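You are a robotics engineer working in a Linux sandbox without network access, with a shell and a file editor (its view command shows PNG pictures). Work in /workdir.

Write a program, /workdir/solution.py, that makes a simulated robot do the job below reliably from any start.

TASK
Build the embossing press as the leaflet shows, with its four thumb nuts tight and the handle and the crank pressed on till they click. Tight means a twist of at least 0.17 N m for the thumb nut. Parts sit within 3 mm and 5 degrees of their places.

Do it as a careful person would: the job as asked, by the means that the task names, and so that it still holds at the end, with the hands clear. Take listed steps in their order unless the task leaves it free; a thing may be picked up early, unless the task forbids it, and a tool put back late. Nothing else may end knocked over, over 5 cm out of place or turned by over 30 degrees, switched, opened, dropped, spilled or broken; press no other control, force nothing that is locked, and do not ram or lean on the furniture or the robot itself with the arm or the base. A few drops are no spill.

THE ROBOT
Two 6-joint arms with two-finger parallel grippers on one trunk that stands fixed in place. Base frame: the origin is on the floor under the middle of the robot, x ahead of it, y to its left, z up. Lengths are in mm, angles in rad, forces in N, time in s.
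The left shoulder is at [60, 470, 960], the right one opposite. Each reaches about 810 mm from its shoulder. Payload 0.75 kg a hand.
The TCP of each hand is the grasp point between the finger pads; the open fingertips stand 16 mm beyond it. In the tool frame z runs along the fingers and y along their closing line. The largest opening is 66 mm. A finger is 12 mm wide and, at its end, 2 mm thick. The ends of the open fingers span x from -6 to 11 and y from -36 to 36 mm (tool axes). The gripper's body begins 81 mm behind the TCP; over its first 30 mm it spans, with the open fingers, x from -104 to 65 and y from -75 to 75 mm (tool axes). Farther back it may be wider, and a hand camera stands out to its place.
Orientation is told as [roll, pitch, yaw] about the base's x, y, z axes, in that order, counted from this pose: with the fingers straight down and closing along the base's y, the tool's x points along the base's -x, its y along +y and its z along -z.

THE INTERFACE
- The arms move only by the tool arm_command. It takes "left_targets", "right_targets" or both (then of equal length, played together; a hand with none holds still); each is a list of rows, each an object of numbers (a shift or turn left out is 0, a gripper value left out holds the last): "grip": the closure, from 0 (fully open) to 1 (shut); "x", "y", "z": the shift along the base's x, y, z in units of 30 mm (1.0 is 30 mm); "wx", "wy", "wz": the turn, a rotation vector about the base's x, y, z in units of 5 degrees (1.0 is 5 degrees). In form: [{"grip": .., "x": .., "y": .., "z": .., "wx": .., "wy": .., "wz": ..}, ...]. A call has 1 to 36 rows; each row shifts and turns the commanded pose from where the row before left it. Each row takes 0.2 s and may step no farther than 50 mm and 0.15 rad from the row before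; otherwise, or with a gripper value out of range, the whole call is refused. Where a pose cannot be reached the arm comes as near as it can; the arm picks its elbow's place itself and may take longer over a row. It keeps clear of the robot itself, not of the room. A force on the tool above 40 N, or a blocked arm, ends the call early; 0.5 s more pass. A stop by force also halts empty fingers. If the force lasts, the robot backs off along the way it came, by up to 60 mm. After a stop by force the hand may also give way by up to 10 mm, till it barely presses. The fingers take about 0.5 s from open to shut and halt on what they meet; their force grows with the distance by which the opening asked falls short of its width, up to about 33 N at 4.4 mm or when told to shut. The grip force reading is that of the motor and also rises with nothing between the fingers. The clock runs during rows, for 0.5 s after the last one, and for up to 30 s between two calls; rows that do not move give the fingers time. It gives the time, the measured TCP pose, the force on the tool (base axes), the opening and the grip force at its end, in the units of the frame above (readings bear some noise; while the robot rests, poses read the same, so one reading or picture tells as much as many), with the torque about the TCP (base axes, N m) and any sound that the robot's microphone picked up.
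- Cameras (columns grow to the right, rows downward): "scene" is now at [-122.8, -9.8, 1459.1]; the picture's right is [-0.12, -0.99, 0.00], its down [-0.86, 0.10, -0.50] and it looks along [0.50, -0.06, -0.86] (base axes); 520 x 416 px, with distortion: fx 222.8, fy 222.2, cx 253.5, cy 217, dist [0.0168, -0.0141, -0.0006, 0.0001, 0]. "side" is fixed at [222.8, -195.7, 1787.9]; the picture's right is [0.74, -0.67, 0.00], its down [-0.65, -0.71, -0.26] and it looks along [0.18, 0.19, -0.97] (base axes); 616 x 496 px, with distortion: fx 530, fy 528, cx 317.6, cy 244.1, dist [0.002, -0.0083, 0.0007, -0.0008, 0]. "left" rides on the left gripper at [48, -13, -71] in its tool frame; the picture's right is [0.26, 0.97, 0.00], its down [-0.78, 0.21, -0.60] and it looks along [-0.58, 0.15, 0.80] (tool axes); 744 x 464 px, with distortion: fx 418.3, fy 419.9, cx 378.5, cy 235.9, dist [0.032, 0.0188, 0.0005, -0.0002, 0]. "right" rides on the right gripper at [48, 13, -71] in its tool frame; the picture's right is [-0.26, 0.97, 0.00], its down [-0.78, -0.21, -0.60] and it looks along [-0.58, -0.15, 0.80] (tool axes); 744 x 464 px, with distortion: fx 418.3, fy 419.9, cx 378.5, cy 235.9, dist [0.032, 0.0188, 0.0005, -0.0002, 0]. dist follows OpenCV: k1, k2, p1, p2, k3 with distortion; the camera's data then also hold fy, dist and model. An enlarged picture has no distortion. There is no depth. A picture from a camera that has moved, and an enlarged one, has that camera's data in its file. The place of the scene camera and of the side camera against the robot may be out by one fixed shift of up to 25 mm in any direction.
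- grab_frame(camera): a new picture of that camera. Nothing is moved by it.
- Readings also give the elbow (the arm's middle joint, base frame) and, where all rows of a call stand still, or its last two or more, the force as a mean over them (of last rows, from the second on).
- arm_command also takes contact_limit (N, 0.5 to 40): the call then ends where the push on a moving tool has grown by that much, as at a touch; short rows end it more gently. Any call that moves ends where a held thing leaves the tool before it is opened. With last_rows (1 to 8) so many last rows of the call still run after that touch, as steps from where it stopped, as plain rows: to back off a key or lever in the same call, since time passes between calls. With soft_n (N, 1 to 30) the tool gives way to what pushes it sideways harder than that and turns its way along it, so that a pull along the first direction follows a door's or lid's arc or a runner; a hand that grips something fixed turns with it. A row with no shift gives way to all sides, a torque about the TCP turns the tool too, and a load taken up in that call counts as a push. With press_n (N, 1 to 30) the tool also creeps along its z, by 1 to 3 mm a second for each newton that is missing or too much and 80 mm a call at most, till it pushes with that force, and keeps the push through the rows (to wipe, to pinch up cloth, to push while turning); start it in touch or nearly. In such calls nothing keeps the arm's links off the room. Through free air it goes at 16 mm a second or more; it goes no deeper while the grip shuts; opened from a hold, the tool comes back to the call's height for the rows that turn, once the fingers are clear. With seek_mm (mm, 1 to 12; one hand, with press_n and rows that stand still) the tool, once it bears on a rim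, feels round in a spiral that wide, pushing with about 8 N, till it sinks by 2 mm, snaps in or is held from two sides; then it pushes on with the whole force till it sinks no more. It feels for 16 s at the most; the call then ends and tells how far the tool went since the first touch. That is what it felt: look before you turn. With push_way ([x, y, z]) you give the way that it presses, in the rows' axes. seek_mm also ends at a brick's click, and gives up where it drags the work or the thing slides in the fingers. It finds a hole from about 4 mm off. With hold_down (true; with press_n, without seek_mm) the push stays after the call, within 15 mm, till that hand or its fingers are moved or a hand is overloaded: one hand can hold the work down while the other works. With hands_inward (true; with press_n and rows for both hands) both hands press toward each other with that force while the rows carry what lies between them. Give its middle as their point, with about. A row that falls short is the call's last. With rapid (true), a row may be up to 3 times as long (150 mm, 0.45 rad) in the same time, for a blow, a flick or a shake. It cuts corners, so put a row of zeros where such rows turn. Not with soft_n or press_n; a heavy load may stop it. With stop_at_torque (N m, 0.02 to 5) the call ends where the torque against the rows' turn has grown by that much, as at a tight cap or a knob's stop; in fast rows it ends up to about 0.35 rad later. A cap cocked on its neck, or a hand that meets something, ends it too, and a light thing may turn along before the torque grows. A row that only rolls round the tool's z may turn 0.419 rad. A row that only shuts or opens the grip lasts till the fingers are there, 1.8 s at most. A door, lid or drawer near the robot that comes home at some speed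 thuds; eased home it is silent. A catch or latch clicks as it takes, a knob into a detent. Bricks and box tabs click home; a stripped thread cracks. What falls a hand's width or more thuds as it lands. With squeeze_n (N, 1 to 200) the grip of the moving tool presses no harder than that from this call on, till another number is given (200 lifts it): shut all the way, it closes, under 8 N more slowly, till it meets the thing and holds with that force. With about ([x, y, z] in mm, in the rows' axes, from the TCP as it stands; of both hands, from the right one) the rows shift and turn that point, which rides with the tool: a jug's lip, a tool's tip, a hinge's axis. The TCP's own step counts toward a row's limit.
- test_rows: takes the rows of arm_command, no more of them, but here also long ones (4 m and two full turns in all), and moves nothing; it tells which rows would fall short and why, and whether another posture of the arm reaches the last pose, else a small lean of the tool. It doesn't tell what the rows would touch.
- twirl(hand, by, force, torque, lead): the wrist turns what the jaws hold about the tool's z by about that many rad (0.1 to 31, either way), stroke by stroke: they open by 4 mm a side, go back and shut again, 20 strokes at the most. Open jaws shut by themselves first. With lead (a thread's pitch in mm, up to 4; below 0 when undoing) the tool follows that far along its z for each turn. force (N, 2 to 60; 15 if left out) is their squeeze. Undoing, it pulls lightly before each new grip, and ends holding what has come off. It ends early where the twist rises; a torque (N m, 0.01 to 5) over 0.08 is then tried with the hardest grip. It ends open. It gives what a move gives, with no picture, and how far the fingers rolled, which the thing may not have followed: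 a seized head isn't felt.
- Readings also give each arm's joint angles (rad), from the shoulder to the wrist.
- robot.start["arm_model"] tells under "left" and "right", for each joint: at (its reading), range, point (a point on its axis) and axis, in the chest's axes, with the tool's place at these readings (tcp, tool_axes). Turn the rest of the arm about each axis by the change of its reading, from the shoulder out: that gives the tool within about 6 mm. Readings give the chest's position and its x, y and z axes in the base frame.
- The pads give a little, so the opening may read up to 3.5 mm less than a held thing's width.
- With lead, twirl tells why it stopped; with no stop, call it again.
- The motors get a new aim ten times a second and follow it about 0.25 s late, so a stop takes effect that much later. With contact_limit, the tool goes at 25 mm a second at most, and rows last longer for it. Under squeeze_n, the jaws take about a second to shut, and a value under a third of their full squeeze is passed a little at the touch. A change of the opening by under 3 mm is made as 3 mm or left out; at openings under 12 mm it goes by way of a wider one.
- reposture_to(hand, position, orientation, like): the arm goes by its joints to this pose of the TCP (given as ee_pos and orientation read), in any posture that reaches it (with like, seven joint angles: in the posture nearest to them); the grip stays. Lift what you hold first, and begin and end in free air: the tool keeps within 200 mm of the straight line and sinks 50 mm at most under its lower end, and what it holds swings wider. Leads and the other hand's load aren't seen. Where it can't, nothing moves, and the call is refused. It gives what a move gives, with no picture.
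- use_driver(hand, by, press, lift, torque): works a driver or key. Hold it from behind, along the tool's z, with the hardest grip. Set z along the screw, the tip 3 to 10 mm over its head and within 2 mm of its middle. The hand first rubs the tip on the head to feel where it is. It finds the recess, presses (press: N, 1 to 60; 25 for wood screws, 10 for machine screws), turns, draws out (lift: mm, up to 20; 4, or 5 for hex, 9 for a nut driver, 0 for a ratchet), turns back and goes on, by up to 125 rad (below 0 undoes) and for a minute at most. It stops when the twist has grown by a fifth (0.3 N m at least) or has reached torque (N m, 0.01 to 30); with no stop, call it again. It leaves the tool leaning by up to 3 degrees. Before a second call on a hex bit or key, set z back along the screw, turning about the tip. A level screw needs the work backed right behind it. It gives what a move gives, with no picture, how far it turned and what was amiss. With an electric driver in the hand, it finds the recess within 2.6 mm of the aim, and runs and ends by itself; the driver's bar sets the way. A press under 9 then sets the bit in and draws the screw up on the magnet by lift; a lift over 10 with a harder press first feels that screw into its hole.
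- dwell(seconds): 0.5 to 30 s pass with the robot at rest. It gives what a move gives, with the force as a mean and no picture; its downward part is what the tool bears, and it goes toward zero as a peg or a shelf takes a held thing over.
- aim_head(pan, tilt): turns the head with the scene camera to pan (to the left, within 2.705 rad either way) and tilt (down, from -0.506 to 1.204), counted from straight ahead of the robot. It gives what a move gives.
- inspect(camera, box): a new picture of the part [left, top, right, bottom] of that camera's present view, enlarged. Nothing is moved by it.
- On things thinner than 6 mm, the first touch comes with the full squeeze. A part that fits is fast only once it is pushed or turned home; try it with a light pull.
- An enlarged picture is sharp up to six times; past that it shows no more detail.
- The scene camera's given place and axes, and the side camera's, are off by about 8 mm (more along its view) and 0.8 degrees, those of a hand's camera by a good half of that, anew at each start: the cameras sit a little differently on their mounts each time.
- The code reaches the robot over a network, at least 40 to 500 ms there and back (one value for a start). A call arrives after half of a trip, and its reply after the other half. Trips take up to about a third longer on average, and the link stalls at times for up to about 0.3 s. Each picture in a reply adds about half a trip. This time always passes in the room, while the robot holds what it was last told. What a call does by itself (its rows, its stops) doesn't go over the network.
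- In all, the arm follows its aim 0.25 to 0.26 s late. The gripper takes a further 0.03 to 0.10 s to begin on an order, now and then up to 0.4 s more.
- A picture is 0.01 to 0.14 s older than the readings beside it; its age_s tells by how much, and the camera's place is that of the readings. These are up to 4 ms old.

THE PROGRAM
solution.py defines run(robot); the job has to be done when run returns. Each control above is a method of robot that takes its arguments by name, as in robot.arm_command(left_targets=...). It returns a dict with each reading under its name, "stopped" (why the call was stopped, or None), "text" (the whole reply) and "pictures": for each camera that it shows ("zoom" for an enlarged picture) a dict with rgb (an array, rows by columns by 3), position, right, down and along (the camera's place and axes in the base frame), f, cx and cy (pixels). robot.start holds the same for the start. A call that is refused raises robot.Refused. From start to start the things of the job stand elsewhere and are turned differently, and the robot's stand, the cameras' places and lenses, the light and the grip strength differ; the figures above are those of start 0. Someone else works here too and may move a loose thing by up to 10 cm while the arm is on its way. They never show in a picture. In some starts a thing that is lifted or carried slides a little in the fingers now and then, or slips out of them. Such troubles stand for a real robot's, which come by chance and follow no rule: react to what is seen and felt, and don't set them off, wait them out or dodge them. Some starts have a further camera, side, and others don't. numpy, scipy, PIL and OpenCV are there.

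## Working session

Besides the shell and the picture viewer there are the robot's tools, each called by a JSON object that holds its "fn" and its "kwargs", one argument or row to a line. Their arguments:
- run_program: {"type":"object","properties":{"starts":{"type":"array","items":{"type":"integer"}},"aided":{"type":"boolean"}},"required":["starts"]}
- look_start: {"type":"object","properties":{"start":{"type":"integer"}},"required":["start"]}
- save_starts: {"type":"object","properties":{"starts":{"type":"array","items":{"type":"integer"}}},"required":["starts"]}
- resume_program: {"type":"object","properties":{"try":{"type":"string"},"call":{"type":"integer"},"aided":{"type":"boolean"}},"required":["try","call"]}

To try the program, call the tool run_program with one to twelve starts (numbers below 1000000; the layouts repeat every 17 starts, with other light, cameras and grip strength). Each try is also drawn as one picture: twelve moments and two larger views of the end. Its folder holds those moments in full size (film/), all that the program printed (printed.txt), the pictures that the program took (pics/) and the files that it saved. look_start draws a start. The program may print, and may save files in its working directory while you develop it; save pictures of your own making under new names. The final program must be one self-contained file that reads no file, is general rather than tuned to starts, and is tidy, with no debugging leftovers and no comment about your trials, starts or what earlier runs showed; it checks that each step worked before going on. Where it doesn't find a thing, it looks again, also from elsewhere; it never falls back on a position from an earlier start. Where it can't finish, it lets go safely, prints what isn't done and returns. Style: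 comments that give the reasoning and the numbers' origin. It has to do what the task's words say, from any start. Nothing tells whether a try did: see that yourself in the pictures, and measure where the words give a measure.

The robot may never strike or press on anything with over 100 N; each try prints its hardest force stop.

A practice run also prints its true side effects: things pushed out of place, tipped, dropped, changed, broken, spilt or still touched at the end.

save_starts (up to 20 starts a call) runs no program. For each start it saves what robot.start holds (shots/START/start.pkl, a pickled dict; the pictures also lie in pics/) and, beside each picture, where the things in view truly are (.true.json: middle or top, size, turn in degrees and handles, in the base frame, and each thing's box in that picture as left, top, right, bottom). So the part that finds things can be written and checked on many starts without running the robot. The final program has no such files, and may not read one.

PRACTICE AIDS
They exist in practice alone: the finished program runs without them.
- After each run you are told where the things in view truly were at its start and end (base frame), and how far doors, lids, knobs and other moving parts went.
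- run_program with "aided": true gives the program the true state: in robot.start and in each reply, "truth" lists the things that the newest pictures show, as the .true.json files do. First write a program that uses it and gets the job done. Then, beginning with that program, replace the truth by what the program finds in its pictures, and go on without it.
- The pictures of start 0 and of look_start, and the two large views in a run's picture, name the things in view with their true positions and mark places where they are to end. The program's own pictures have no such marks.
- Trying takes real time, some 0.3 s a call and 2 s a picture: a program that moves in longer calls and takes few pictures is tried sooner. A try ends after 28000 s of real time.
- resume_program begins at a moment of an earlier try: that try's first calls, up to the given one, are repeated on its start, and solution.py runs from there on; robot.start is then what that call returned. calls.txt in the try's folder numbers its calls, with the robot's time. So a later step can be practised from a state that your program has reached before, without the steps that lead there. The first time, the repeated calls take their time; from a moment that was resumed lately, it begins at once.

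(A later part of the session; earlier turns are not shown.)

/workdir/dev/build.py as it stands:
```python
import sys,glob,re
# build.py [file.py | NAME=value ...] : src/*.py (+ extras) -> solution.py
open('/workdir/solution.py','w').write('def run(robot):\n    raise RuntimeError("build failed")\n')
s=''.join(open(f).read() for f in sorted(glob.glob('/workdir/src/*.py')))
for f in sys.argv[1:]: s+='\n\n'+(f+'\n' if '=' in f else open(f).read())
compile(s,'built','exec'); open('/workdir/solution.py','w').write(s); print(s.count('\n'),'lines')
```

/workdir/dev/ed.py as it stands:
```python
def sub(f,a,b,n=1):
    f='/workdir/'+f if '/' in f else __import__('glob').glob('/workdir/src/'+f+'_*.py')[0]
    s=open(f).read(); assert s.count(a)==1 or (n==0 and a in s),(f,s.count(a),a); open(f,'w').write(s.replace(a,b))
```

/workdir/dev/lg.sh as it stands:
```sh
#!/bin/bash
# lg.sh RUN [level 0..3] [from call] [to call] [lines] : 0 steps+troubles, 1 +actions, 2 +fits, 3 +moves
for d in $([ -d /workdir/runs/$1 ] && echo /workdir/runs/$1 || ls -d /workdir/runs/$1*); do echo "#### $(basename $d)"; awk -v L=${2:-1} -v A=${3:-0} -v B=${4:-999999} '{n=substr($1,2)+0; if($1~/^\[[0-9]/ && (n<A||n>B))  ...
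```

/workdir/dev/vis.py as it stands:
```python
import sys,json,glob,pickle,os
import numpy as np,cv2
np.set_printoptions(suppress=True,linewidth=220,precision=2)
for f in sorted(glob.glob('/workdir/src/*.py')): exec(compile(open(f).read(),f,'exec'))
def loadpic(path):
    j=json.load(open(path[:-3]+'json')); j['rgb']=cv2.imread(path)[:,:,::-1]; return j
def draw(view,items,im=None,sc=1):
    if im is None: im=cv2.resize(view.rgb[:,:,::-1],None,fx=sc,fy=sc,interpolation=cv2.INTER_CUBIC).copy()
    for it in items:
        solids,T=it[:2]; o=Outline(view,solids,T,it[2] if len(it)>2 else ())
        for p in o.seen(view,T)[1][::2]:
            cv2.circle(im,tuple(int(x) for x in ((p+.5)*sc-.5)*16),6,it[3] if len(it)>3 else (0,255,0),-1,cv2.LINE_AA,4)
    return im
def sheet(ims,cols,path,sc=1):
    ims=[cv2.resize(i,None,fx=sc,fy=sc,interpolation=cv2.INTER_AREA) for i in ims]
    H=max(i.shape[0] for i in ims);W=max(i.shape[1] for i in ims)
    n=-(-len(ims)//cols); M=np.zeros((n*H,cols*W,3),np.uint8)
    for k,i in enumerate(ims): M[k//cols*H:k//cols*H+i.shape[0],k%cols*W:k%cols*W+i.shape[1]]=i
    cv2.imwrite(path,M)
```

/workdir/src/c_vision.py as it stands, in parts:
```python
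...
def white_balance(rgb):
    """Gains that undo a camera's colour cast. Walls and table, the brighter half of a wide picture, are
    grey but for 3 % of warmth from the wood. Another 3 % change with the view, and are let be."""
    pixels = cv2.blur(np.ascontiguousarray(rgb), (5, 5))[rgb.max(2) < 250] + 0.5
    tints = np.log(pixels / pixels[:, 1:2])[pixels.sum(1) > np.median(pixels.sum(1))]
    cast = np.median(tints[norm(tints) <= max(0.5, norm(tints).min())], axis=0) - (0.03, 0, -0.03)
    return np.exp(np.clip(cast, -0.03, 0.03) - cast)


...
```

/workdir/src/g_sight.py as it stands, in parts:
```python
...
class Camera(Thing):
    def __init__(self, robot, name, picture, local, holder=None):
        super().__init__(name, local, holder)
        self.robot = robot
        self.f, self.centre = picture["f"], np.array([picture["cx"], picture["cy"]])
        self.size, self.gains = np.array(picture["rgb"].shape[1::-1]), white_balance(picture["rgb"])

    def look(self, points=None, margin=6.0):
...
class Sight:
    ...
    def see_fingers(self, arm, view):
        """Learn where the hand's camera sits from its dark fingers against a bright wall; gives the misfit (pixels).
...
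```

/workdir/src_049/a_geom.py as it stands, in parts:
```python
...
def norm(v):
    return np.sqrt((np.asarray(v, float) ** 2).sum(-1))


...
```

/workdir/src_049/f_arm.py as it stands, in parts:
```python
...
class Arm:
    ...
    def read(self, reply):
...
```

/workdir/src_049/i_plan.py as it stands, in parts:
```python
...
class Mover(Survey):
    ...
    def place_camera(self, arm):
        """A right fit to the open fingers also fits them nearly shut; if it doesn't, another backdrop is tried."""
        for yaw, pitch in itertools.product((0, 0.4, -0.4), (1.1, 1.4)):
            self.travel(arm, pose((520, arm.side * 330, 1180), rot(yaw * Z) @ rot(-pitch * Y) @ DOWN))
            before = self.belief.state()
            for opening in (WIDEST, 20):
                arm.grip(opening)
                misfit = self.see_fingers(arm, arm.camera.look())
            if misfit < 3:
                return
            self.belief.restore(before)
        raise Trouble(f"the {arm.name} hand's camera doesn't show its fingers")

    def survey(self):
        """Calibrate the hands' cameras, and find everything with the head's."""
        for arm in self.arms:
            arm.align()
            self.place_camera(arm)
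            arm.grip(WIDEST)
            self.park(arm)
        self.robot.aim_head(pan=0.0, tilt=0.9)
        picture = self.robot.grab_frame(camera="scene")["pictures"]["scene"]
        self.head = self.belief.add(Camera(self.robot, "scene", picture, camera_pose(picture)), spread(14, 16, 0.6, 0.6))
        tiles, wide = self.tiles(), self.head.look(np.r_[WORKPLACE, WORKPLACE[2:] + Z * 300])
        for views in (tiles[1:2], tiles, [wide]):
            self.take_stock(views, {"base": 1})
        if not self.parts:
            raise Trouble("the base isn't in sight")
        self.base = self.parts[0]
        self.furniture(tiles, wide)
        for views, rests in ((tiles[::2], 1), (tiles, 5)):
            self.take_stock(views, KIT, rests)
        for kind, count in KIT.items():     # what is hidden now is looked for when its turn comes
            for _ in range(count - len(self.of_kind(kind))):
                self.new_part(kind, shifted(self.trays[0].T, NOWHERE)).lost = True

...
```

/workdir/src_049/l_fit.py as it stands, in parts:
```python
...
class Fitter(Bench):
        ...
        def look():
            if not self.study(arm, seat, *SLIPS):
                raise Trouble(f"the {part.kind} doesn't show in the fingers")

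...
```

```bash
cd /workdir && python - <<'E'
exec(open('dev/ed.py').read())
sub('c','''    """Gains that undo a camera's colour cast. Walls and table, the brighter half of a wide picture, are
    grey but for 3 % of warmth from the wood. Another 3 % change with the view, and are let be."""
    pixels = cv2.blur(np.ascontiguousarray(rgb), (5, 5))[rgb.max(2) < 250] + 0.5
    tints = np.log(pixels / pixels[:, 1:2])[pixels.sum(1) > np.median(pixels.sum(1))]
    cast = np.median(tints[norm(tints) <= max(0.5, norm(tints).min())], axis=0) - (0.03, 0, -0.03)
''','''    """Gains that undo a camera's colour cast, from a picture whose brighter half is the wall. That is
    white but for 3 % of warmth from the floor. Another 3 % change with the view, and are let be."""
    pixels = cv2.blur(np.ascontiguousarray(rgb), (5, 5))[rgb.max(2) < 250] + 0.5
    wall = pixels[pixels.sum(1) >= np.median(pixels.sum(1))]
    cast = np.median(np.log(wall / wall[:, 1:2]), axis=0) - (0.03, 0, -0.02)
''')
sub('g','''        self.size, self.gains = np.array(picture["rgb"].shape[1::-1]), white_balance(picture["rgb"])
''','''        self.size, self.gains = np.array(picture["rgb"].shape[1::-1]), 1
''')
sub('i','''                misfit = self.see_fingers(arm, arm.camera.look())
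            if misfit < 3:
                return
''','''                view = arm.camera.look()
                misfit = self.see_fingers(arm, view)
            if misfit < 3:
                arm.camera.gains = white_balance(view.rgb)
                return
''')
sub('i','''        tiles, wide = self.tiles(), self''','''        self.head.gains = white_balance(picture["rgb"])
        tiles, wide = self.tiles(), self''')
E
cat src/l_fit.py src/m_job.py
```

```text
# ----------------------------------------------------------------------------------------------
# Fitting a part. The fits have about 0.7 mm of play, so both hands' cameras watch: the holding
# hand's from behind the part, the other's from the side.
# ----------------------------------------------------------------------------------------------

OVERTRAVEL = 3.0        # the arm gives about 1 mm a newton, so this is a light push
# Turns in which a part may also go in: a roller in any, and a feed plate as far as its pins' play allows.
ROLLS = [turn(X * angle * DEG) for angle in (0, -20, 20, -40, 40, -60, 60)]
ENTRIES = {"steel roller": ROLLS, "brass roller": ROLLS,
           "feed plate": [half @ turn(X * angle * DEG) for half in HALF_TURNS for angle in (0, -4, 4)]}

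# Long parts rock in the fingers when one end snags, this far from their middle, so the arm doesn't feel it.
ROCKING = {"steel roller": 54, "brass roller": 54, "bridge": STUD_X}


class Seat:
    """Where a part belongs: at an offset from one guide, or midway between two. It comes in against
    the way, meets the guides at the entry height, hugs one side of them if told to, and is let go
    short of home, by up to the slack more."""

    def __init__(self, kind, guides, offset, entry, short=0.0, slack=2.8, way=Z, facing=ORIGIN, hug=ORIGIN):
        self.kind, self.guides, self.offset, self.entry = kind, guides, np.array(offset, float), entry
        self.short, self.slack, self.way, self.facing, self.hug = short, slack, way, facing, hug
        self.part, self.snaps = None, kind in ("handle", "crank")

    def at(self, height):
        mouths = np.array([apply(guide.T, self.offset + self.way * self.entry) for guide in self.guides])
        along = mouths[-1] - mouths[0] + 1e-3 * self.guides[0].T[:3, 0]
        return flat_pose(*mouths.mean(0), np.arctan2(along[1], along[0])) @ pose(self.way * (height - self.entry))

    @property
    def outward(self):
        return self.at(0)[:3, :3] @ self.way

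    @property
    def hover(self):
        """A height at which the part is clear of the whole press."""
        bottom = apply(self.at(0), corners_of(SHAPES[self.kind]))[:, 2].min()
        return 14 + (TABLE + STUD_TOP - bottom if self.way is Z else self.entry + 6)

    @property
    def height(self):
        return (self.part.T - self.at(0))[:3, 3] @ self.outward

    @property
    def aside(self):
        return norm(np.cross((self.part.T - self.at(0))[:3, 3], self.outward))

    @property
    def tilt(self):
        if "roller" in self.kind:
            return abs(self.part.T[2, 0])
        return np.arccos(min(self.part.T[:3, :3] @ self.way @ self.outward, 1))

    @property
    def lagging_end(self):
        """The height of the part's higher end."""
        return self.height + ROCKING.get(self.kind, 0) * self.tilt

    @property
    def is_guided(self):
        return self.height < self.entry - (6 if self.kind in ROCKING or self.snaps else 2.5)

    def astray(self, T):
        """How far the part's holes and guiding edges, some way out from its middle, are beside those of pose T."""
        keys = 0.7 * corners_of(self.part.solids) * (1 - self.way) * (self.way is Z)
        return norm(np.cross(apply(T, keys) - apply(self.part.T, keys), self.outward)).max()


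class Fitter(Bench):
    def study(self, arm, seat, *moves):
        """Look at the seat and its part with both hands' cameras. Tells whether the part was seen."""
        marks = [part for part in self.parts if part.holder is self.base and part is not seat.part
                 and (part.kind in ("frame", "guard", "bridge") or part in seat.guides)]
        for mark in (self.base, *marks):
            self.belief.unsettle(mark, NUDGED / (4 if mark in (self.base, *seat.guides) else 16))
        self.belief.unsettle(seat.part, moves[0])
        region = np.r_[seat.part.corners, apply(seat.at(seat.entry / 2), corners_of(seat.part.solids))]
        views = [arm.other.camera.look(region, 25), arm.camera.look(region, 35)]
        if not self.see(views, self.base, STILL, SHOVED, riders=sorted(marks, key=lambda mark: mark in seat.guides)):
            self.check_base(arm.other, STILL, SHOVED)
        return self.see(views, seat.part, STILL, *moves[1:])

    def stand_by(self, arm, seat, tools, anew=False):
        """Bring the other hand's camera to bear on the seat, clear of the poses that this arm will take."""
        arm.busy = True
        self.watch(arm.other, seat.at(seat.entry)[:3, 3], [seat.part, *seat.guides],
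                   seat.at(0)[:3, :3] @ seat.facing, arm.postures(np.array(tools))[0], anew)
        arm.busy = False

    def insert(self, arm, seat, turned):
        part, beside = seat.part, ORIGIN
        axes, end = seat.at(0)[:3, :3], seat.short or -OVERTRAVEL
        # A push from below bends the arm away from its shoulder. That slides a part off the near rim
        # into its guides, but wedges it on their far side; so it is led along the near side.
        near = unit(apply(inv(seat.at(0)), arm.chain.shoulder) * (1, 1, 0)) * seat.way[2]

        def goal(height, sway=ORIGIN):
            lead = seat.hug + 1.2 * near * Y if height < seat.entry - 8 else 0.7 * near
            return seat.at(height) @ pose(beside + lead + sway) @ turned @ inv(part.local)

        def wiggle(top, force):
            """Go down criss-cross through the middle, so that the part slips off an edge that it stands on."""
            ways = np.array([rot(seat.way * 2.7 * (row // 2)) @ Y for row in range(18)] + [ORIGIN])
            tools = [goal(height, 1.5 * way) for height, way in zip(np.linspace(top, max(top - 6, end), 19), ways)]
            arm.play(arm.postures(np.array(tools), arm.q)[0], free=False, push=force * ways @ axes.T)

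        def astray(height):
            return seat.astray(goal(height) @ part.local)

        def look():
            if not self.study(arm, seat, *SLIPS):
                raise Trouble(f"the {part.kind} doesn't show in the fingers")

        def centre(height, within):
            """Each move ends about 0.6 mm off at random, so it is repeated till one ends well."""
            for _ in range(6 if height > seat.entry else 2):
                arm.slide(goal(height), pitch=5)
                if astray(height) < within and arm.miss(goal(height)) < 0.8 + within:
                    break

        def stand_by(anew):
            self.stand_by(arm, seat, [goal(seat.entry), goal(0), backed(goal(0), 60)], anew)
            look()

        self.travel(arm, goal(seat.hover))
        stand_by(anew=False)
        if hand_room(self.obstacles(part), goal(seat.short), arm.opening + 2) < -4:
            raise Trouble(f"the {part.kind} has slid in the fingers")
        if seat.hover > seat.entry + 20:
            centre(seat.hover - 6, 1.5)
            centre(seat.entry + 8, 1.5)
            look()
        height, riddles = seat.entry + 3.5, 0
        for attempt in range(12):
            if attempt % 2 and seat.is_guided:
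                wiggle(seat.height, force=2.5)      # the arm is too soft sideways to overcome the friction otherwise
            else:
                if attempt:
                    arm.slide(shifted(arm.T, 3.5 * seat.outward), pitch=2.5, free=False)
                if attempt in (4, 8):       # one camera judges poorly how far away things are
                    stand_by(anew=True)
                centre(height, 0.6)
                look()
                if astray(height) > 0.8 and height > seat.entry:
                    centre(height, 0.6)
                if attempt % 2:
                    wiggle(height - 2, force=0)
            # A snag shows as a lag of the arm. Further in, rubbing adds to that, and a stretched arm lags by itself.
            for height in np.r_[np.arange(height - 9, end + 2, -12), end]:
                arm.slide(goal(height), pitch=2.5, free=False, push=axes @ seat.hug * (height == end and seat.is_guided))
                if part.kind in ROCKING and height > seat.entry - 10:
                    look()
                if seat.lagging_end > height + (3 if seat.height > seat.entry - 4 else 6.5) + attempt / 3:
                    break
            look()
            drops_home = attempt > 1 and not seat.snaps and seat.is_guided and seat.lagging_end < 7.5
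            if seat.height < seat.short + seat.slack or drops_home:
                return
            if attempt > 3 and arm.slip > 7:
                raise Trouble(f"the {part.kind} has slid in the fingers")
            # If it snags although it looks centred, the pictures mislead: feel round in a widening spiral.
            riddles += astray(height) < 1.1
            beside = rot(seat.way * 2.4 * riddles) @ Y * 0.55 * np.sqrt(max(riddles - 1, 0))
            height = seat.height + 3.5
        raise Trouble(f"the {part.kind} doesn't go in")

    def sits(self, arm, seat, *moves):
        """Whether the part, which has been let go at its seat, is in it."""
        if not self.study(arm, seat, *moves):
            self.lose(seat.part)
        highest, steepest = (seat.entry - 1.5, 8 * DEG) if seat.snaps else (1.5, 4 * DEG)
        return -8 < seat.height < highest and seat.tilt < steepest and seat.aside < 2.5

    def mount(self, seat):
        """Bring a part into its seat, from wherever an earlier attempt has left it."""
        self.find_lost("base")
        if seat.part and seat.part.holder not in self.arms and seat.aside < 10:
            arm = min(self.arms, key=lambda a: norm(a.chain.shoulder - seat.at(0)[:3, 3]))
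            if seat.part.holder is not self.base:       # it fell right over its seat
                self.belief.put(seat.part, seat.at(0), NUDGED, self.base)
            seat.part.lost = False
            self.look_down(arm, seat.part.middle, 220, self.chance.uniform(-1, 1))
            self.stand_by(arm, seat, [arm.T])
            with suppress(Trouble):
                if self.sits(arm, seat, SLIPS[0], spread(1, 4, 5, 3), spread(4, seat.entry / 2, 10, 8)):
                    return
        self.find_lost(seat.kind)
        parts = [arm.held for arm in self.arms if arm.held] or [seat.part]
        if parts == [None]:
            parts = [part for part in self.of_kind(seat.kind) if part.holder is None]
        likes = ENTRIES.get(seat.kind) or LIKE.get(seat.kind, [np.eye(4)])
        goals = [Halt(seat.at(seat.short) @ like, seat.outward * (seat.hover - seat.short), spare=2) for like in likes]
        arm, halt = self.fetch(parts, goals)
        seat.part = arm.held
        self.insert(arm, seat, likes[goals.index(halt)])
        self.belief.put(seat.part, seat.at(seat.height * seat.snaps), spread(0.6, 0.2, 0.3, 0.8), self.base)
        self.let_go(arm)
        if not self.sits(arm, seat, SLIPS[0] * 9 * seat.snaps, spread(1, 4, 5, 3)):
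            raise Trouble(f"the {seat.kind} doesn't sit")

    def recover(self):
        """After a setback: take the strain off, note a part that has fallen, and draw the hands clear."""
        for arm in self.arms:
            part, has_turned = arm.held, arm.grip_changed
            arm.busy, arm.width = False, arm.opening
            if part and arm.opening < 4:
                self.belief.put(part, part.T, SHOVED)
                part.lost, arm.held = True, None
            with suppress(Trouble):
                arm.relax()
                if arm.held:
                    on_shaft = part.kind == "crank" and norm(apply(inv(self.base.T), part.T[:3, 3]) - (92, 0, 44)) < 12
                    self.lift(arm, self.base.T[:3, 0] if on_shaft else Z)
                    if has_turned or not self.glance(arm.camera, part, *SLIPS):
                        self.set_aside(arm)
                elif arm.opening < WIDEST - 5:
                    self.let_go(arm)
        if self.base and not any(arm.held for arm in self.arms):
            self.base.lost = True       # close views may have been matched to a press that has moved

    def persist(self, step, *arguments):
        for self.setbacks in range(8):
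            with suppress(Trouble):
                return step(*arguments)
            self.recover()
        return step(*arguments)


# ----------------------------------------------------------------------------------------------
# The job.
# ----------------------------------------------------------------------------------------------

BRIDGE_TOP, THREAD_START, LEAD = 97.0, 102.7, 1.0      # a nut slides down to the thread, then takes 5.7 turns
NUT_DOWN = BRIDGE_TOP - THREAD_START
TIGHT = 0.27            # N m over the twist of a running nut: the task's 0.17, and the reading's error twice
RUNNING_SQUEEZE = 15    # N; the fingers slip round a nut at about 0.2 N m with it
NUT_STEP = 7.5 * DEG
WRIST_ON_AXIS = -1.0    # degrees of lean that put the wrist over the pads, so that only the last joint turns


def pokes(opening, yaws):
    """Tool poses with the fingertips on a face whose normal is z; leaning, their lower corner is at its origin."""
    return [Grasp(ORIGIN, opening, yaw, lean, cost=abs(lean) / 4, pad=np.array([PAD[0] - np.clip(lean / 2, -5, 5), 0, TIP]))
            for yaw in yaws for lean in range(-50, 51, 5)]


class Job(Fitter):
    def stroke(self, seat):
        """The arm that can turn a nut furthest at one go, and its tool's poses for that in the seat's axes."""
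        turns = np.array([turn(-Z * NUT_STEP * k) for k in range(96)])
        obstacles, strokes = self.obstacles(seat.part), []
        for arm, lean in itertools.product(self.arms, (WRIST_ON_AXIS, -8, 8, -16, 16, -24, 24, -32, 32, -40, 40)):
            tools = turns @ Grasp((0, 0, 8 + abs(lean) / 25), 0, 0, lean).T
            q, room = arm.postures(np.array([seat.at(-6), seat.at(30)])[:, None] @ tools)
            good = (room.min(0) > 0.15) & (np.abs(np.diff(q[0], axis=0, prepend=q[0, :1])).max(1) < 0.5)
            for k in np.flatnonzero(good):
                good[k] = hand_room(obstacles, seat.at(-5) @ tools[k], 33) > 0.5
            for run in np.split(np.arange(96), np.flatnonzero(~good)):
                if len(run) > 8:
                    strokes.append((len(run) - abs(lean) / 2 + 4 * self.setbacks * self.chance.random(), arm, tools[run[1:]]))
        if not strokes:
            raise Trouble("no arm can turn the nut")
        return max(strokes, key=lambda stroke: stroke[0])[1:]

    def screw_down(self, seat):
        """Run the nut down with a light grip till it stops, then turn it on in small steps with the
        full grip till the wrist's torque shows that it is tight."""
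        if self.setbacks:
            self.mount(seat)
        nut, (arm, tools) = seat.part, self.stroke(seat)
        self.travel(arm, within_reach(arm, self.standoff(arm, seat.at(seat.height) @ tools[0])), WIDEST)
        self.stand_by(arm, seat, seat.at(0) @ tools[::4])
        self.sits(arm, seat, SLIPS[0])
        running, snug = [0, 0], seat.height < NUT_DOWN + 0.5
        for _ in range(6 + int(400 / len(tools))):
            start = seat.at(max(seat.height, NUT_DOWN))
            arm.slide(start @ tools[0], pitch=5, opening=35)
            arm.settle(start @ tools[0], 0.8)
            arm.grip(0, FULL_SQUEEZE if snug else RUNNING_SQUEEZE)
            if not 20 < arm.opening < 26:
                raise Trouble("the fingers missed the nut")
            angles = np.arange(1, 20) * 2 * DEG if snug else np.arange(2, len(tools), 2) * NUT_STEP
            stroke = start @ np.array([flat_pose(0, 0, -LEAD * a / (2 * np.pi), -a) for a in (0, *angles)]) @ tools[0]
            path = arm.postures(stroke[1:], arm.q)[0]
            width, proving, tight = arm.opening, snug, False
            is_near = seat.height - LEAD * angles[-1] / (2 * np.pi) < NUT_DOWN + 0.6
            for piece in np.array_split(np.arange(len(path)), len(path) if proving else is_near * len(path) // 3 + 1):
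                arm.play(path[piece], free=False, rapid=True)
                running += [arm.twist][:len(running) < 10]
                twist = arm.twist - np.clip(np.median(running), -0.05, 0.1)
                tight, snug = proving and twist > TIGHT, twist > 0.1 or arm.opening > width + 0.6
                if tight or (snug and not proving) or arm.opening < 20:
                    break
            arm.relax()
            arm.grip(35)
            height = max(seat.height - LEAD * angles[piece[-1]] / (2 * np.pi), NUT_DOWN)
            nut.local = shifted(nut.local, Z * (height - seat.height))
            snug |= height == NUT_DOWN and not proving
            if tight:
                self.let_go(arm)
                self.sits(arm, seat, SLIPS[0], spread(0.2, 3, 1, 1))
                if seat.height < NUT_DOWN + 1.5:
                    return
                raise Trouble("the nut binds before it is down")
            # The open fingers swing back above the nut, where they can catch neither on it nor on the bridge.
            back = pose(16 * Z) @ stroke[piece[-1] + 1::-1]
            arm.play(arm.postures(np.r_[back[:1], back[:1], back[:-1:1 + 5 * proving], back[-1:]], arm.q)[0], rapid=True)
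            if not self.glance(arm.other.camera, self.base, NUDGED, SHOVED):
                self.lose(self.base)
        raise Trouble("the nut doesn't get tight")

    def poke_for(self, arms, face, grasps, shun=()):
        """The best arm and pose to press on a face with, clear of the given balls."""
        obstacles, off = self.obstacles(), face @ pose(4 * Z)
        costs = self.holding_costs(np.array([face, face @ pose(25 * Z)]), np.array([g.T for g in grasps]), self.liking(grasps))
        for side, index in zip(*np.unravel_index(np.argsort(costs, axis=None), costs.shape)):
            arm, grasp = self.arms[side], grasps[index]
            if (arm in arms and costs[side, index] < np.inf and hand_room(obstacles, off @ grasp.T, grasp.width) > 2.5
                    and all(apart(balls(arm, arm.postures(face @ grasp.T)[0]), other) > 20 for other in shun)):
                return arm, grasp
        raise Trouble("no hand can press there")

    def press(self, arm, part, face, grasp, forces):
        """Set the fingertips on a face of the part, and press ever harder till it clicks."""
        self.travel(arm, self.standoff(arm, part.T @ face @ grasp.T), WIDEST)
        views = [arm.camera.look()]
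        self.see(views, self.base, NUDGED, SHOVED)
        self.see(views, part, SLIPS[0])
        arm.grip(grasp.width, FULL_SQUEEZE)
        clicks, face = arm.clicks, part.T @ face
        arm.slide(face @ pose(12 * Z) @ grasp.T, pitch=6)
        arm.settle(face @ pose(5 * Z) @ grasp.T, 1)
        arm.slide(face @ pose(-Z) @ grasp.T, pitch=2, free=False)
        q = arm.postures(face @ pose(-2 * Z) @ grasp.T, arm.q)[0]
        for force in forces:
            if arm.clicks == clicks and norm(arm.force) < 35:       # at 40 N the robot backs off
                arm.play([q], free=False, push=-force * face[:3, 2])

    def ease_off(self, arm):
        arm.relax()
        arm.slide(within_reach(arm, self.standoff(arm, arm.T)), pitch=6, free=False)
        arm.grip(WIDEST)

    def snap_on(self, seat, face, grasps, clicks, bridge):
        """Mount the handle or the crank and press it home. A level push would shift the press, so
        the other hand holds that down meanwhile."""
        def clicked():
            return sum(arm.clicks for arm in self.arms) > clicks

        self.mount(seat)
        if clicked():
            return
        arm, grasp = self.poke_for(self.arms, seat.part.T @ face, grasps)
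        other = arm.other
        if seat.way is X:
            top, shun = pose((-15, 0, 8)), [balls(arm, arm.postures(seat.part.T @ face @ grasp.T)[0])]
            self.press(other, bridge, top, self.poke_for([other], bridge.T @ top, pokes(0, range(0, 360, 15)), shun)[1], (8, 15, 22))
            other.busy = True
        self.press(arm, seat.part, face, grasp, range(3, 37, 3))        # the task gives 5 to 25 N
        self.ease_off(arm)
        if other.busy:
            other.busy = False
            self.ease_off(other)
        self.belief.unsettle(self.base, NUDGED)
        self.belief.unsettle(seat.part, SLIPS[1] / 4)
        if not clicked():
            raise Trouble(f"the {seat.kind} doesn't click")

    def steps(self):
        """The leaflet's steps in their order; each is named before it is done."""
        def mounted(*seats):
            for seat in seats:
                self.persist(self.mount, seat)
            return [seat.part for seat in seats]

        def in_frames(kind, z, short):
            """They hug the outer side, since a roller doesn't fit between two that stand inward.
            Over a roller they are let go short, where the inner finger would meet it."""
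            return mounted(*[Seat(kind, [frame], Z * z, FRAME_HEIGHT - z, short, hug=1.8 * side * X)
                             for side, frame in zip(SIDES, frames)])

        def on_base(kind, places, z, top, **options):
            return [Seat(kind, [self.base], (x, y, z), top - z, **options) for x, y in places]

        yield "the base"
        self.survey()
        for step in (self.calibrate, self.clear_bench, self.set_base):
            self.persist(step)
        yield "the side frames"
        frames = mounted(*on_base("frame", [(a * STUD_X, 0) for a in SIDES], PLATE_TOP, STUD_TOP))
        for roller_, z, short in (("steel roller", SILL, 0), ("brass roller", SILL + BLOCK_HEIGHT, 2.5)):
            yield f"the {roller_} with its blocks"
            mounted(Seat(roller_, in_frames("block", z, short), (-0.5, 0, AXLE), 19, facing=Y))  # its body comes first
        yield "the pads"
        in_frames("pad", SILL + 2 * BLOCK_HEIGHT, short=4)
        yield "the guard and the feed plates"
        mounted(*on_base("guard", [(GUARD_X + 0.5, 0)], PLATE_TOP, PIN_TOP))
        mounted(*on_base("feed plate", [(0, b * FEED_Y) for b in SIDES], PLATE_TOP, PIN_TOP, short=2))
        yield "the bridge"
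        bridge, = mounted(*on_base("bridge", [(0, 0)], PLATE_TOP + FRAME_HEIGHT, STUD_TOP))
        yield "the thumb nuts"
        for seat in on_base("nut", [(a * STUD_X, a * b * STUD_Y) for b, a in PAIRS], THREAD_START, STUD_TOP):    # crosswise
            mounted(seat)
            self.persist(self.screw_down, seat)
        yield "the crank"
        self.persist(self.snap_on, Seat("crank", self.of_kind("steel roller"), X * 85, 14, slack=7, way=X, facing=Z),
                     pose(X * 20.2, rot(Y * np.pi / 2)), pokes(0, range(0, 360, 15)), sum(a.clicks for a in self.arms), bridge)
        yield "the handle"
        self.persist(self.snap_on, Seat("handle", [bridge], Z * 8, 6.5, slack=4),
                     pose(Z * 31), pokes(36, (90, 270)), sum(a.clicks for a in self.arms), bridge)

    def finish(self):
        """Set down what a hand still holds, and take both hands away."""
        self.recover()
        for arm in self.arms:
            with suppress(Trouble):
                if arm.held:
                    obstacles, grip = self.obstacles(arm.held), inv(arm.held.local)
                    spots = self.spots(arm.held) + self.homes[arm.held]
                    self.put_down(arm, max(spots, key=lambda s: arm.reaches(s.poses @ grip) * 50
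                                           + hand_room(obstacles, s.T @ grip, arm.opening + 8)).T)
            with suppress(Trouble):
                self.park(arm)


def run(robot):
    job, doing = Job(robot), None
    try:
        for doing in job.steps():
            print("next:", doing)
        print("The press is built.")
    except Trouble as trouble:
        print(f"Not done: {doing} and all that follows in the leaflet, because {trouble}.")
    finally:
        job.finish()
```

```bash
cd /workdir && python dev/build.py dev/hooks.py MAXSET=5 && OMP_NUM_THREADS=1 timeout 500 python dev/mock.py 2 2>&1 | tail -3; python dev/build.py dev/hooks.py MAXSET=5; rm -rf src_049; cp -r src src_050
```

```text
2795 lines
## 2 46s cpu 1506s sim bas:R15 AT [390. -57.] -127 fra:L8>7 fra:L15>15 blo:L15>15 blo:L22>23 ste:R0>0 blo:L7>7 blo:L23>22 bra:R0>0 pad:L7>7(-0.3) pad:L23>23 gua:L9>9 fee:R13>17(0.3) fee:R14>17(0.3) bri:R0>0 nut:L15>15 turn:R8/150 nut:L15>15 turn:R1/330 nut:L0>0 turn:L1/338 nut:L30>30 turn:R1/330 cra:L53>[382. 120.] cra:R44>23 press:L10 press:R64 REPOSTURE han:L36>[327. 198.] han:L30>60 REPOSTURE press:R0
2795 lines
```

{"fn": "run_program", "kwargs": {
  "starts": [1014,53,64,65,43,46]
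}}

```text
start 1014: the program ran to its end; ended at 3518 s after 2072 calls; force stops 0; side effects: none; picture: runs/053_start1014/film.png
truly, at the start (base frame, mm): press base middle [502.0, -18.0, 795.0], turned 122.0 degrees; side frame middle [653.0, 342.0, 782.0], turned -90.0 degrees; side frame middle [653.0, 284.0, 782.0], turned -90.0 degrees; bronze bearing block middle [567.0, 343.0, 760.0], turned -90.0 degrees; bronze bearing block middle [543.0, 283.0, 760.0], turned 2.0 degrees; bronze bearing block middle [567.0, 219.0, 760.0], turned -90.0 degrees; bronze bearing block middle [578.0, 166.0, 760.0], turned -57.0 degrees; pressure pad middle [501.0, 343.0, 751.0], turned -90.0 degrees; pressure pad middle [501.0, 281.0, 751.0], turned -90.0 degrees; plain steel roller middle [676.0, -335.0, 762.0], turned 0.0 degrees; ribbed brass roller middle [620.0, -326.0, 762.0], turned 0.0 degrees; feed plate middle [406.0, -273.0, 764.0], turned 28.0 degrees; feed plate middle [440.0, -475.0, 760.0], turned -4.0 degrees; gear guard middle [653.0, 220.0, 784.0], turned -90.0 degrees; top bridge middle [541.0, -330.0, 759.0], turned -90.0 degrees; thumb nut middle [439.0, 343.0, 753.0], turned -90.0 degrees
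truly, at the end (base frame, mm): press base middle [466.0, 44.0, 795.0], turned -152.0 degrees; side frame middle [516.0, 71.0, 792.0], turned -152.0 degrees; side frame middle [399.0, 9.0, 792.0], turned -152.0 degrees; bronze bearing block middle [517.0, 72.0, 804.0], turned -152.0 degrees; bronze bearing block middle [517.0, 71.0, 776.0], turned 28.0 degrees; bronze bearing block middle [399.0, 9.0, 776.0], turned -152.0 degrees; bronze bearing block middle [399.0, 9.0, 804.0], turned -152.0 degrees; pressure pad middle [517.0, 71.0, 823.0], turned -152.0 degrees; pressure pad middle [399.0, 9.0, 823.0], turned 28.0 degrees; plain steel roller middle [455.0, 38.0, 784.0], turned 118.0 degrees; ribbed brass roller middle [461.0, 43.0, 812.0], turned -62.0 degrees; feed plate middle [476.0, 5.0, 776.0], turned -152.0 degrees; feed plate middle [439.0, 74.0, 776.0], turned 28.0 degrees; gear guard middle [535.0, 81.0, 794.0], turned -152.0 degrees; top bridge middle [458.0, 41.0, 833.0], turned -152.0 degrees; thumb nut middle [412.0, -14.0, 844.0], turned -52.0 degrees
FAILED the handle there is no way to take the handle

start 53: the program ran to its end; ended at 2295 s after 1557 calls; force stops 0; side effects: none; picture: runs/053_start53/film.png
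truly, at the start (base frame, mm): press base middle [444.0, -69.0, 795.0], turned -177.0 degrees; side frame middle [553.0, 292.0, 782.0], turned -90.0 degrees; side frame middle [553.0, 234.0, 782.0], turned -90.0 degrees; bronze bearing block middle [467.0, 293.0, 760.0], turned -90.0 degrees; bronze bearing block middle [467.0, 231.0, 760.0], turned -90.0 degrees; bronze bearing block middle [450.0, 170.0, 760.0], turned -168.0 degrees; bronze bearing block middle [467.0, 107.0, 760.0], turned -90.0 degrees; pressure pad middle [401.0, 293.0, 751.0], turned -90.0 degrees; pressure pad middle [385.0, 204.0, 751.0], turned 163.0 degrees; plain steel roller middle [580.0, -401.0, 762.0], turned -1.0 degrees; ribbed brass roller middle [524.0, -391.0, 762.0], turned -1.0 degrees; feed plate middle [315.0, -305.0, 764.0], turned -132.0 degrees; feed plate middle [314.0, -453.0, 764.0], turned 33.0 degrees; gear guard middle [553.0, 170.0, 784.0], turned -90.0 degrees; top bridge middle [444.0, -393.0, 759.0], turned -91.0 degrees; thumb nut middle [339.0, 293.0, 753.0], turned -90.0 degrees
truly, at the end (base frame, mm): press base middle [389.0, -56.0, 795.0], turned -129.0 degrees; side frame middle [425.0, -11.0, 792.0], turned -129.0 degrees; side frame middle [341.0, -115.0, 792.0], turned -129.0 degrees; bronze bearing block middle [426.0, -11.0, 776.0], turned -129.0 degrees; bronze bearing block middle [341.0, -115.0, 804.0], turned -129.0 degrees; bronze bearing block middle [425.0, -11.0, 804.0], turned 51.0 degrees; bronze bearing block middle [341.0, -115.0, 776.0], turned -129.0 degrees; pressure pad middle [425.0, -11.0, 823.0], turned -129.0 degrees; pressure pad middle [342.0, -114.0, 823.0], turned -129.0 degrees; plain steel roller middle [381.0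, -66.0, 784.0], turned -39.0 degrees; ribbed brass roller middle [386.0, -58.0, 812.0], turned -39.0 degrees; feed plate middle [353.0, -38.0, 776.0], turned -129.0 degrees; feed plate middle [413.0, -87.0, 776.0], turned 51.0 degrees; gear guard middle [439.0, 5.0, 794.0], turned -129.0 degrees; top bridge middle [383.0, -62.0, 833.0], turned 51.0 degrees; thumb nut middle [362.0, -130.0, 844.0], turned 39.0 degrees
built

start 64: the program ran to its end; ended at 2653 s after 1844 calls; force stops 0; side effects: none; picture: runs/053_start64/film.png
truly, at the start (base frame, mm): press base middle [391.0, -59.0, 795.0], turned -106.0 degrees; side frame middle [553.0, 292.0, 782.0], turned -90.0 degrees; side frame middle [553.0, 234.0, 782.0], turned -90.0 degrees; bronze bearing block middle [467.0, 293.0, 760.0], turned -90.0 degrees; bronze bearing block middle [465.0, 217.0, 760.0], turned -178.0 degrees; bronze bearing block middle [467.0, 169.0, 760.0], turned -90.0 degrees; bronze bearing block middle [467.0, 107.0, 760.0], turned -90.0 degrees; pressure pad middle [336.0, 268.0, 751.0], turned -126.0 degrees; pressure pad middle [391.0, 250.0, 751.0], turned 33.0 degrees; plain steel roller middle [575.0, -393.0, 762.0], turned -3.0 degrees; ribbed brass roller middle [520.0, -381.0, 762.0], turned -3.0 degrees; feed plate middle [300.0, -310.0, 764.0], turned -65.0 degrees; feed plate middle [336.0, -454.0, 766.0], turned 72.0 degrees; gear guard middle [553.0, 169.0, 784.0], turned -90.0 degrees; top bridge middle [441.0, -380.0, 759.0], turned -93.0 degrees; thumb nut middle [330.0, 211.0, 753.0], turned 148.0 degrees
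truly, at the end (base frame, mm): press base middle [429.0, -52.0, 795.0], turned -129.0 degrees; side frame middle [381.0, -110.0, 792.0], turned -130.0 degrees; side frame middle [465.0, -8.0, 792.0], turned -130.0 degrees; bronze bearing block middle [381.0, -110.0, 804.0], turned 50.0 degrees; bronze bearing block middle [466.0, -8.0, 776.0], turned -130.0 degrees; bronze bearing block middle [466.0, -7.0, 804.0], turned -130.0 degrees; bronze bearing block middle [381.0, -109.0, 776.0], turned -130.0 degrees; pressure pad middle [381.0, -110.0, 823.0], turned 50.0 degrees; pressure pad middle [466.0, -8.0, 823.0], turned 50.0 degrees; plain steel roller middle [421.0, -62.0, 784.0], turned -40.0 degrees; ribbed brass roller middle [426.0, -55.0, 812.0], turned 140.0 degrees; feed plate middle [394.0, -34.0, 776.0], turned -130.0 degrees; feed plate middle [454.0, -84.0, 776.0], turned 51.0 degrees; gear guard middle [479.0, 9.0, 794.0], turned -129.0 degrees; top bridge middle [423.0, -59.0, 833.0], turned 51.0 degrees; thumb nut middle [362.0, -94.0, 844.0], turned -95.0 degrees
built

start 65: the program ran to its end; ended at 2332 s after 1465 calls; force stops 0; side effects: none; picture: runs/053_start65/film.png
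truly, at the start (base frame, mm): press base middle [475.0, -28.0, 795.0], turned -89.0 degrees; side frame middle [553.0, 342.0, 782.0], turned -90.0 degrees; side frame middle [553.0, 284.0, 782.0], turned -90.0 degrees; bronze bearing block middle [471.0, 313.0, 760.0], turned 58.0 degrees; bronze bearing block middle [414.0, 239.0, 760.0], turned -89.0 degrees; bronze bearing block middle [467.0, 219.0, 760.0], turned -90.0 degrees; bronze bearing block middle [375.0, 28.0, 754.0], turned -142.0 degrees; pressure pad middle [401.0, 343.0, 751.0], turned -90.0 degrees; pressure pad middle [401.0, 281.0, 751.0], turned -90.0 degrees; plain steel roller middle [564.0, -333.0, 762.0], turned 1.0 degrees; ribbed brass roller middle [508.0, -324.0, 762.0], turned 1.0 degrees; feed plate middle [331.0, -247.0, 766.0], turned -118.0 degrees; feed plate middle [330.0, -455.0, 764.0], turned 119.0 degrees; gear guard middle [553.0, 220.0, 784.0], turned -90.0 degrees; top bridge middle [429.0, -329.0, 759.0], turned -89.0 degrees; thumb nut middle [339.0, 343.0, 753.0], turned -90.0 degrees
truly, at the end (base frame, mm): press base middle [372.0, -41.0, 795.0], turned -125.0 degrees; side frame middle [329.0, -104.0, 792.0], turned -124.0 degrees; side frame middle [404.0, 6.0, 792.0], turned 55.0 degrees; bronze bearing block middle [405.0, 6.0, 776.0], turned -125.0 degrees; bronze bearing block middle [329.0, -104.0, 804.0], turned 56.0 degrees; bronze bearing block middle [329.0, -104.0, 776.0], turned -125.0 degrees; bronze bearing block middle [404.0, 6.0, 804.0], turned -125.0 degrees; pressure pad middle [404.0, 6.0, 823.0], turned 56.0 degrees; pressure pad middle [329.0, -104.0, 823.0], turned 55.0 degrees; plain steel roller middle [365.0, -52.0, 784.0], turned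 -35.0 degrees; ribbed brass roller middle [368.0, -45.0, 812.0], turned -34.0 degrees; feed plate middle [335.0, -26.0, 776.0], turned -124.0 degrees; feed plate middle [399.0, -70.0, 776.0], turned 55.0 degrees; gear guard middle [416.0, 23.0, 794.0], turned -124.0 degrees; top bridge middle [367.0, -49.0, 833.0], turned 55.0 degrees; thumb nut middle [383.0, 20.0, 844.0], turned 141.0 degrees
built

start 43: the program ran to its end; ended at 2521 s after 1429 calls; force stops 0; side effects: none; picture: runs/053_start43/film.png
truly, at the start (base frame, mm): press base middle [476.0, -101.0, 795.0], turned -95.0 degrees; side frame middle [553.0, 292.0, 782.0], turned -90.0 degrees; side frame middle [553.0, 234.0, 782.0], turned -90.0 degrees; bronze bearing block middle [455.0, 288.0, 760.0], turned -7.0 degrees; bronze bearing block middle [467.0, 231.0, 760.0], turned -90.0 degrees; bronze bearing block middle [467.0, 169.0, 760.0], turned -90.0 degrees; bronze bearing block middle [415.0, 38.0, 754.0], turned -93.0 degrees; pressure pad middle [401.0, 293.0, 751.0], turned -90.0 degrees; pressure pad middle [401.0, 231.0, 751.0], turned -90.0 degrees; plain steel roller middle [576.0, -385.0, 762.0], turned 0.0 degrees; ribbed brass roller middle [520.0, -376.0, 762.0], turned 0.0 degrees; feed plate middle [317.0, -328.0, 764.0], turned 1.0 degrees; feed plate middle [347.0, -442.0, 766.0], turned -90.0 degrees; gear guard middle [553.0, 170.0, 784.0], turned -90.0 degrees; top bridge middle [441.0, -380.0, 759.0], turned -90.0 degrees; thumb nut middle [339.0, 293.0, 753.0], turned -90.0 degrees
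truly, at the end (base frame, mm): press base middle [369.0, -51.0, 795.0], turned -121.0 degrees; side frame middle [330.0, -116.0, 792.0], turned -121.0 degrees; side frame middle [398.0, -1.0, 792.0], turned -121.0 degrees; bronze bearing block middle [398.0, -1.0, 776.0], turned -121.0 degrees; bronze bearing block middle [398.0, -1.0, 804.0], turned -121.0 degrees; bronze bearing block middle [329.0, -116.0, 776.0], turned -121.0 degrees; bronze bearing block middle [329.0, -116.0, 804.0], turned -121.0 degrees; pressure pad middle [397.0, -1.0, 823.0], turned 59.0 degrees; pressure pad middle [329.0, -116.0, 823.0], turned -121.0 degrees; plain steel roller middle [362.0, -62.0, 784.0], turned -31.0 degrees; ribbed brass roller middle [365.0, -55.0, 812.0], turned -31.0 degrees; feed plate middle [397.0, -79.0, 776.0], turned 59.0 degrees; feed plate middle [330.0, -39.0, 776.0], turned 59.0 degrees; gear guard middle [409.0, 16.0, 794.0], turned -121.0 degrees; top bridge middle [364.0, -58.0, 833.0], turned 59.0 degrees; thumb nut middle [420.0, -16.0, 844.0], turned -54.0 degrees
built

start 46: the program ran to its end; ended at 1606 s after 912 calls; force stops 0; side effects: none; picture: runs/053_start46/film.png
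truly, at the start (base frame, mm): press base middle [448.0, -46.0, 795.0], turned -87.0 degrees; side frame middle [553.0, 342.0, 782.0], turned -90.0 degrees; side frame middle [553.0, 284.0, 782.0], turned -90.0 degrees; bronze bearing block middle [467.0, 343.0, 760.0], turned -90.0 degrees; bronze bearing block middle [453.0, 285.0, 760.0], turned 117.0 degrees; bronze bearing block middle [467.0, 219.0, 760.0], turned -90.0 degrees; bronze bearing block middle [467.0, 157.0, 760.0], turned -90.0 degrees; pressure pad middle [417.0, 355.0, 751.0], turned -32.0 degrees; pressure pad middle [401.0, 281.0, 751.0], turned -90.0 degrees; plain steel roller middle [572.0, -311.0, 762.0], turned 6.0 degrees; ribbed brass roller middle [515.0, -307.0, 762.0], turned 6.0 degrees; feed plate middle [319.0, -303.0, 764.0], turned -173.0 degrees; feed plate middle [343.0, -439.0, 764.0], turned -54.0 degrees; gear guard middle [553.0, 220.0, 784.0], turned -90.0 degrees; top bridge middle [437.0, -318.0, 759.0], turned -84.0 degrees; thumb nut middle [339.0, 343.0, 753.0], turned -90.0 degrees
truly, at the end (base frame, mm): press base middle [385.0, 18.0, 795.0], turned -126.0 degrees; side frame middle [340.0, -43.0, 792.0], turned 54.0 degrees; side frame middle [419.0, 64.0, 792.0], turned 54.0 degrees; bronze bearing block middle [418.0, 64.0, 804.0], turned 54.0 degrees; bronze bearing block middle [340.0, -44.0, 776.0], turned 54.0 degrees; bronze bearing block middle [419.0, 65.0, 776.0], turned 54.0 degrees; bronze bearing block middle [340.0, -43.0, 804.0], turned 54.0 degrees; pressure pad middle [340.0, -42.0, 823.0], turned -126.0 degrees; pressure pad middle [418.0, 64.0, 823.0], turned 53.0 degrees; plain steel roller middle [377.0, 7.0, 784.0], turned -36.0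 degrees; ribbed brass roller middle [381.0, 14.0, 812.0], turned -36.0 degrees; feed plate middle [348.0, 33.0, 776.0], turned -126.0 degrees; feed plate middle [412.0, -13.0, 776.0], turned -127.0 degrees; gear guard middle [431.0, 80.0, 794.0], turned -127.0 degrees; top bridge middle [381.0, 11.0, 834.0], turned 54.0 degrees; thumb nut middle [339.0, 354.0, 753.0], turned -92.0 degrees
FAILED the thumb nuts the nut binds before it is down
```

```bash
cd /workdir; dev/lg.sh 053 0 0 9999 70 | grep -v "STEP\|OFF\|OOR\|heard: snap" | cut -c1-120
```

```text
#### 053_start1014
[351 620s] !! the block doesn't go in @ mount>insert
[478 857s] !! the block isn't where it should be @ mount>fetch>take>close_on>lose
[905 1529s] !! the feed plate doesn't go in @ mount>insert
[1039 1801s] !! the nut isn't where it should be @ mount>fetch>take>close_on>lose
[1049 1823s] !! the nut isn't where it should be @ mount>fetch>take>close_on>lose
[1418 2342s] !! the nut isn't where it should be @ mount>fetch>take>close_on>lose
[1427 2360s] !! the nut isn't where it should be @ mount>fetch>take>close_on>lose
[1860 3113s] !! the fingers missed the crank @ snap_on>mount>fetch>take>close_on
[1873 3144s] !! the crank lies otherwise than it seemed @ snap_on>mount>fetch>take>close_on
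[1972 3332s] !! there is no way to take the handle @ snap_on>mount>fetch
[1991 3370s] !! there is no way to take the handle @ snap_on>mount>fetch
[2009 3404s] !! there is no way to take the handle @ snap_on>mount>fetch
[2027 3437s] !! there is no way to take the handle @ snap_on>mount>fetch
[2046 3472s] !! there is no way to take the handle @ snap_on>mount>fetch
[2064 3505s] !! there is no way to take the handle @ snap_on>mount>fetch
[2064 3505s] == FAILED there is no way to take the handle
#### 053_start43
[1425 2507s] == DONE cpu 187
#### 053_start46
[751 1195s] !! stopped in row 22 (left hand): the held thing left the tool @ screw_down>play>send>call
[777 1273s] !! stopped in row 22 (left hand): the held thing left the tool @ screw_down>play>send>call
[809 1356s] !! stopped in row 11 (left hand): the held thing left the tool @ screw_down>play>send>call
[837 1432s] !! stopped in row 12 (left hand): the held thing left the tool @ screw_down>play>send>call
[862 1506s] !! stopped in row 15 (left hand): the held thing left the tool @ screw_down>play>send>call
[908 1593s] !! the nut binds before it is down @ screw_down
[908 1593s] == FAILED the nut binds before it is down
#### 053_start53
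[357 510s] !! the block isn't where it should be @ mount>fetch>take>close_on>lose
[1551 2282s] == DONE cpu 178
#### 053_start64
[492 758s] !! stopped in row 7 (left hand): the held thing left the tool @ mount>fetch>take>lift>slide>play>send>call
[514 790s] !! the fingers missed the guard @ mount>fetch>take>close_on
[525 807s] !! the guard isn't where it should be @ mount>fetch>take>close_on>lose
[692 1050s] ! arm_command stopped in row 8 (right hand): the held thing left the tool heard: thud | stopped in row 8 (ri
[692 1050s] !! stopped in row 8 (right hand): the held thing left the tool @ mount>insert>travel>follow>keep_to>play>sen
[1551 2172s] !! the left arm doesn't reach @ mount>insert>travel
[1840 2640s] == DONE cpu 223
#### 053_start65
[313 501s] !! the block isn't where it should be @ mount>fetch>take>close_on>lose
[1458 2319s] == DONE cpu 189
```

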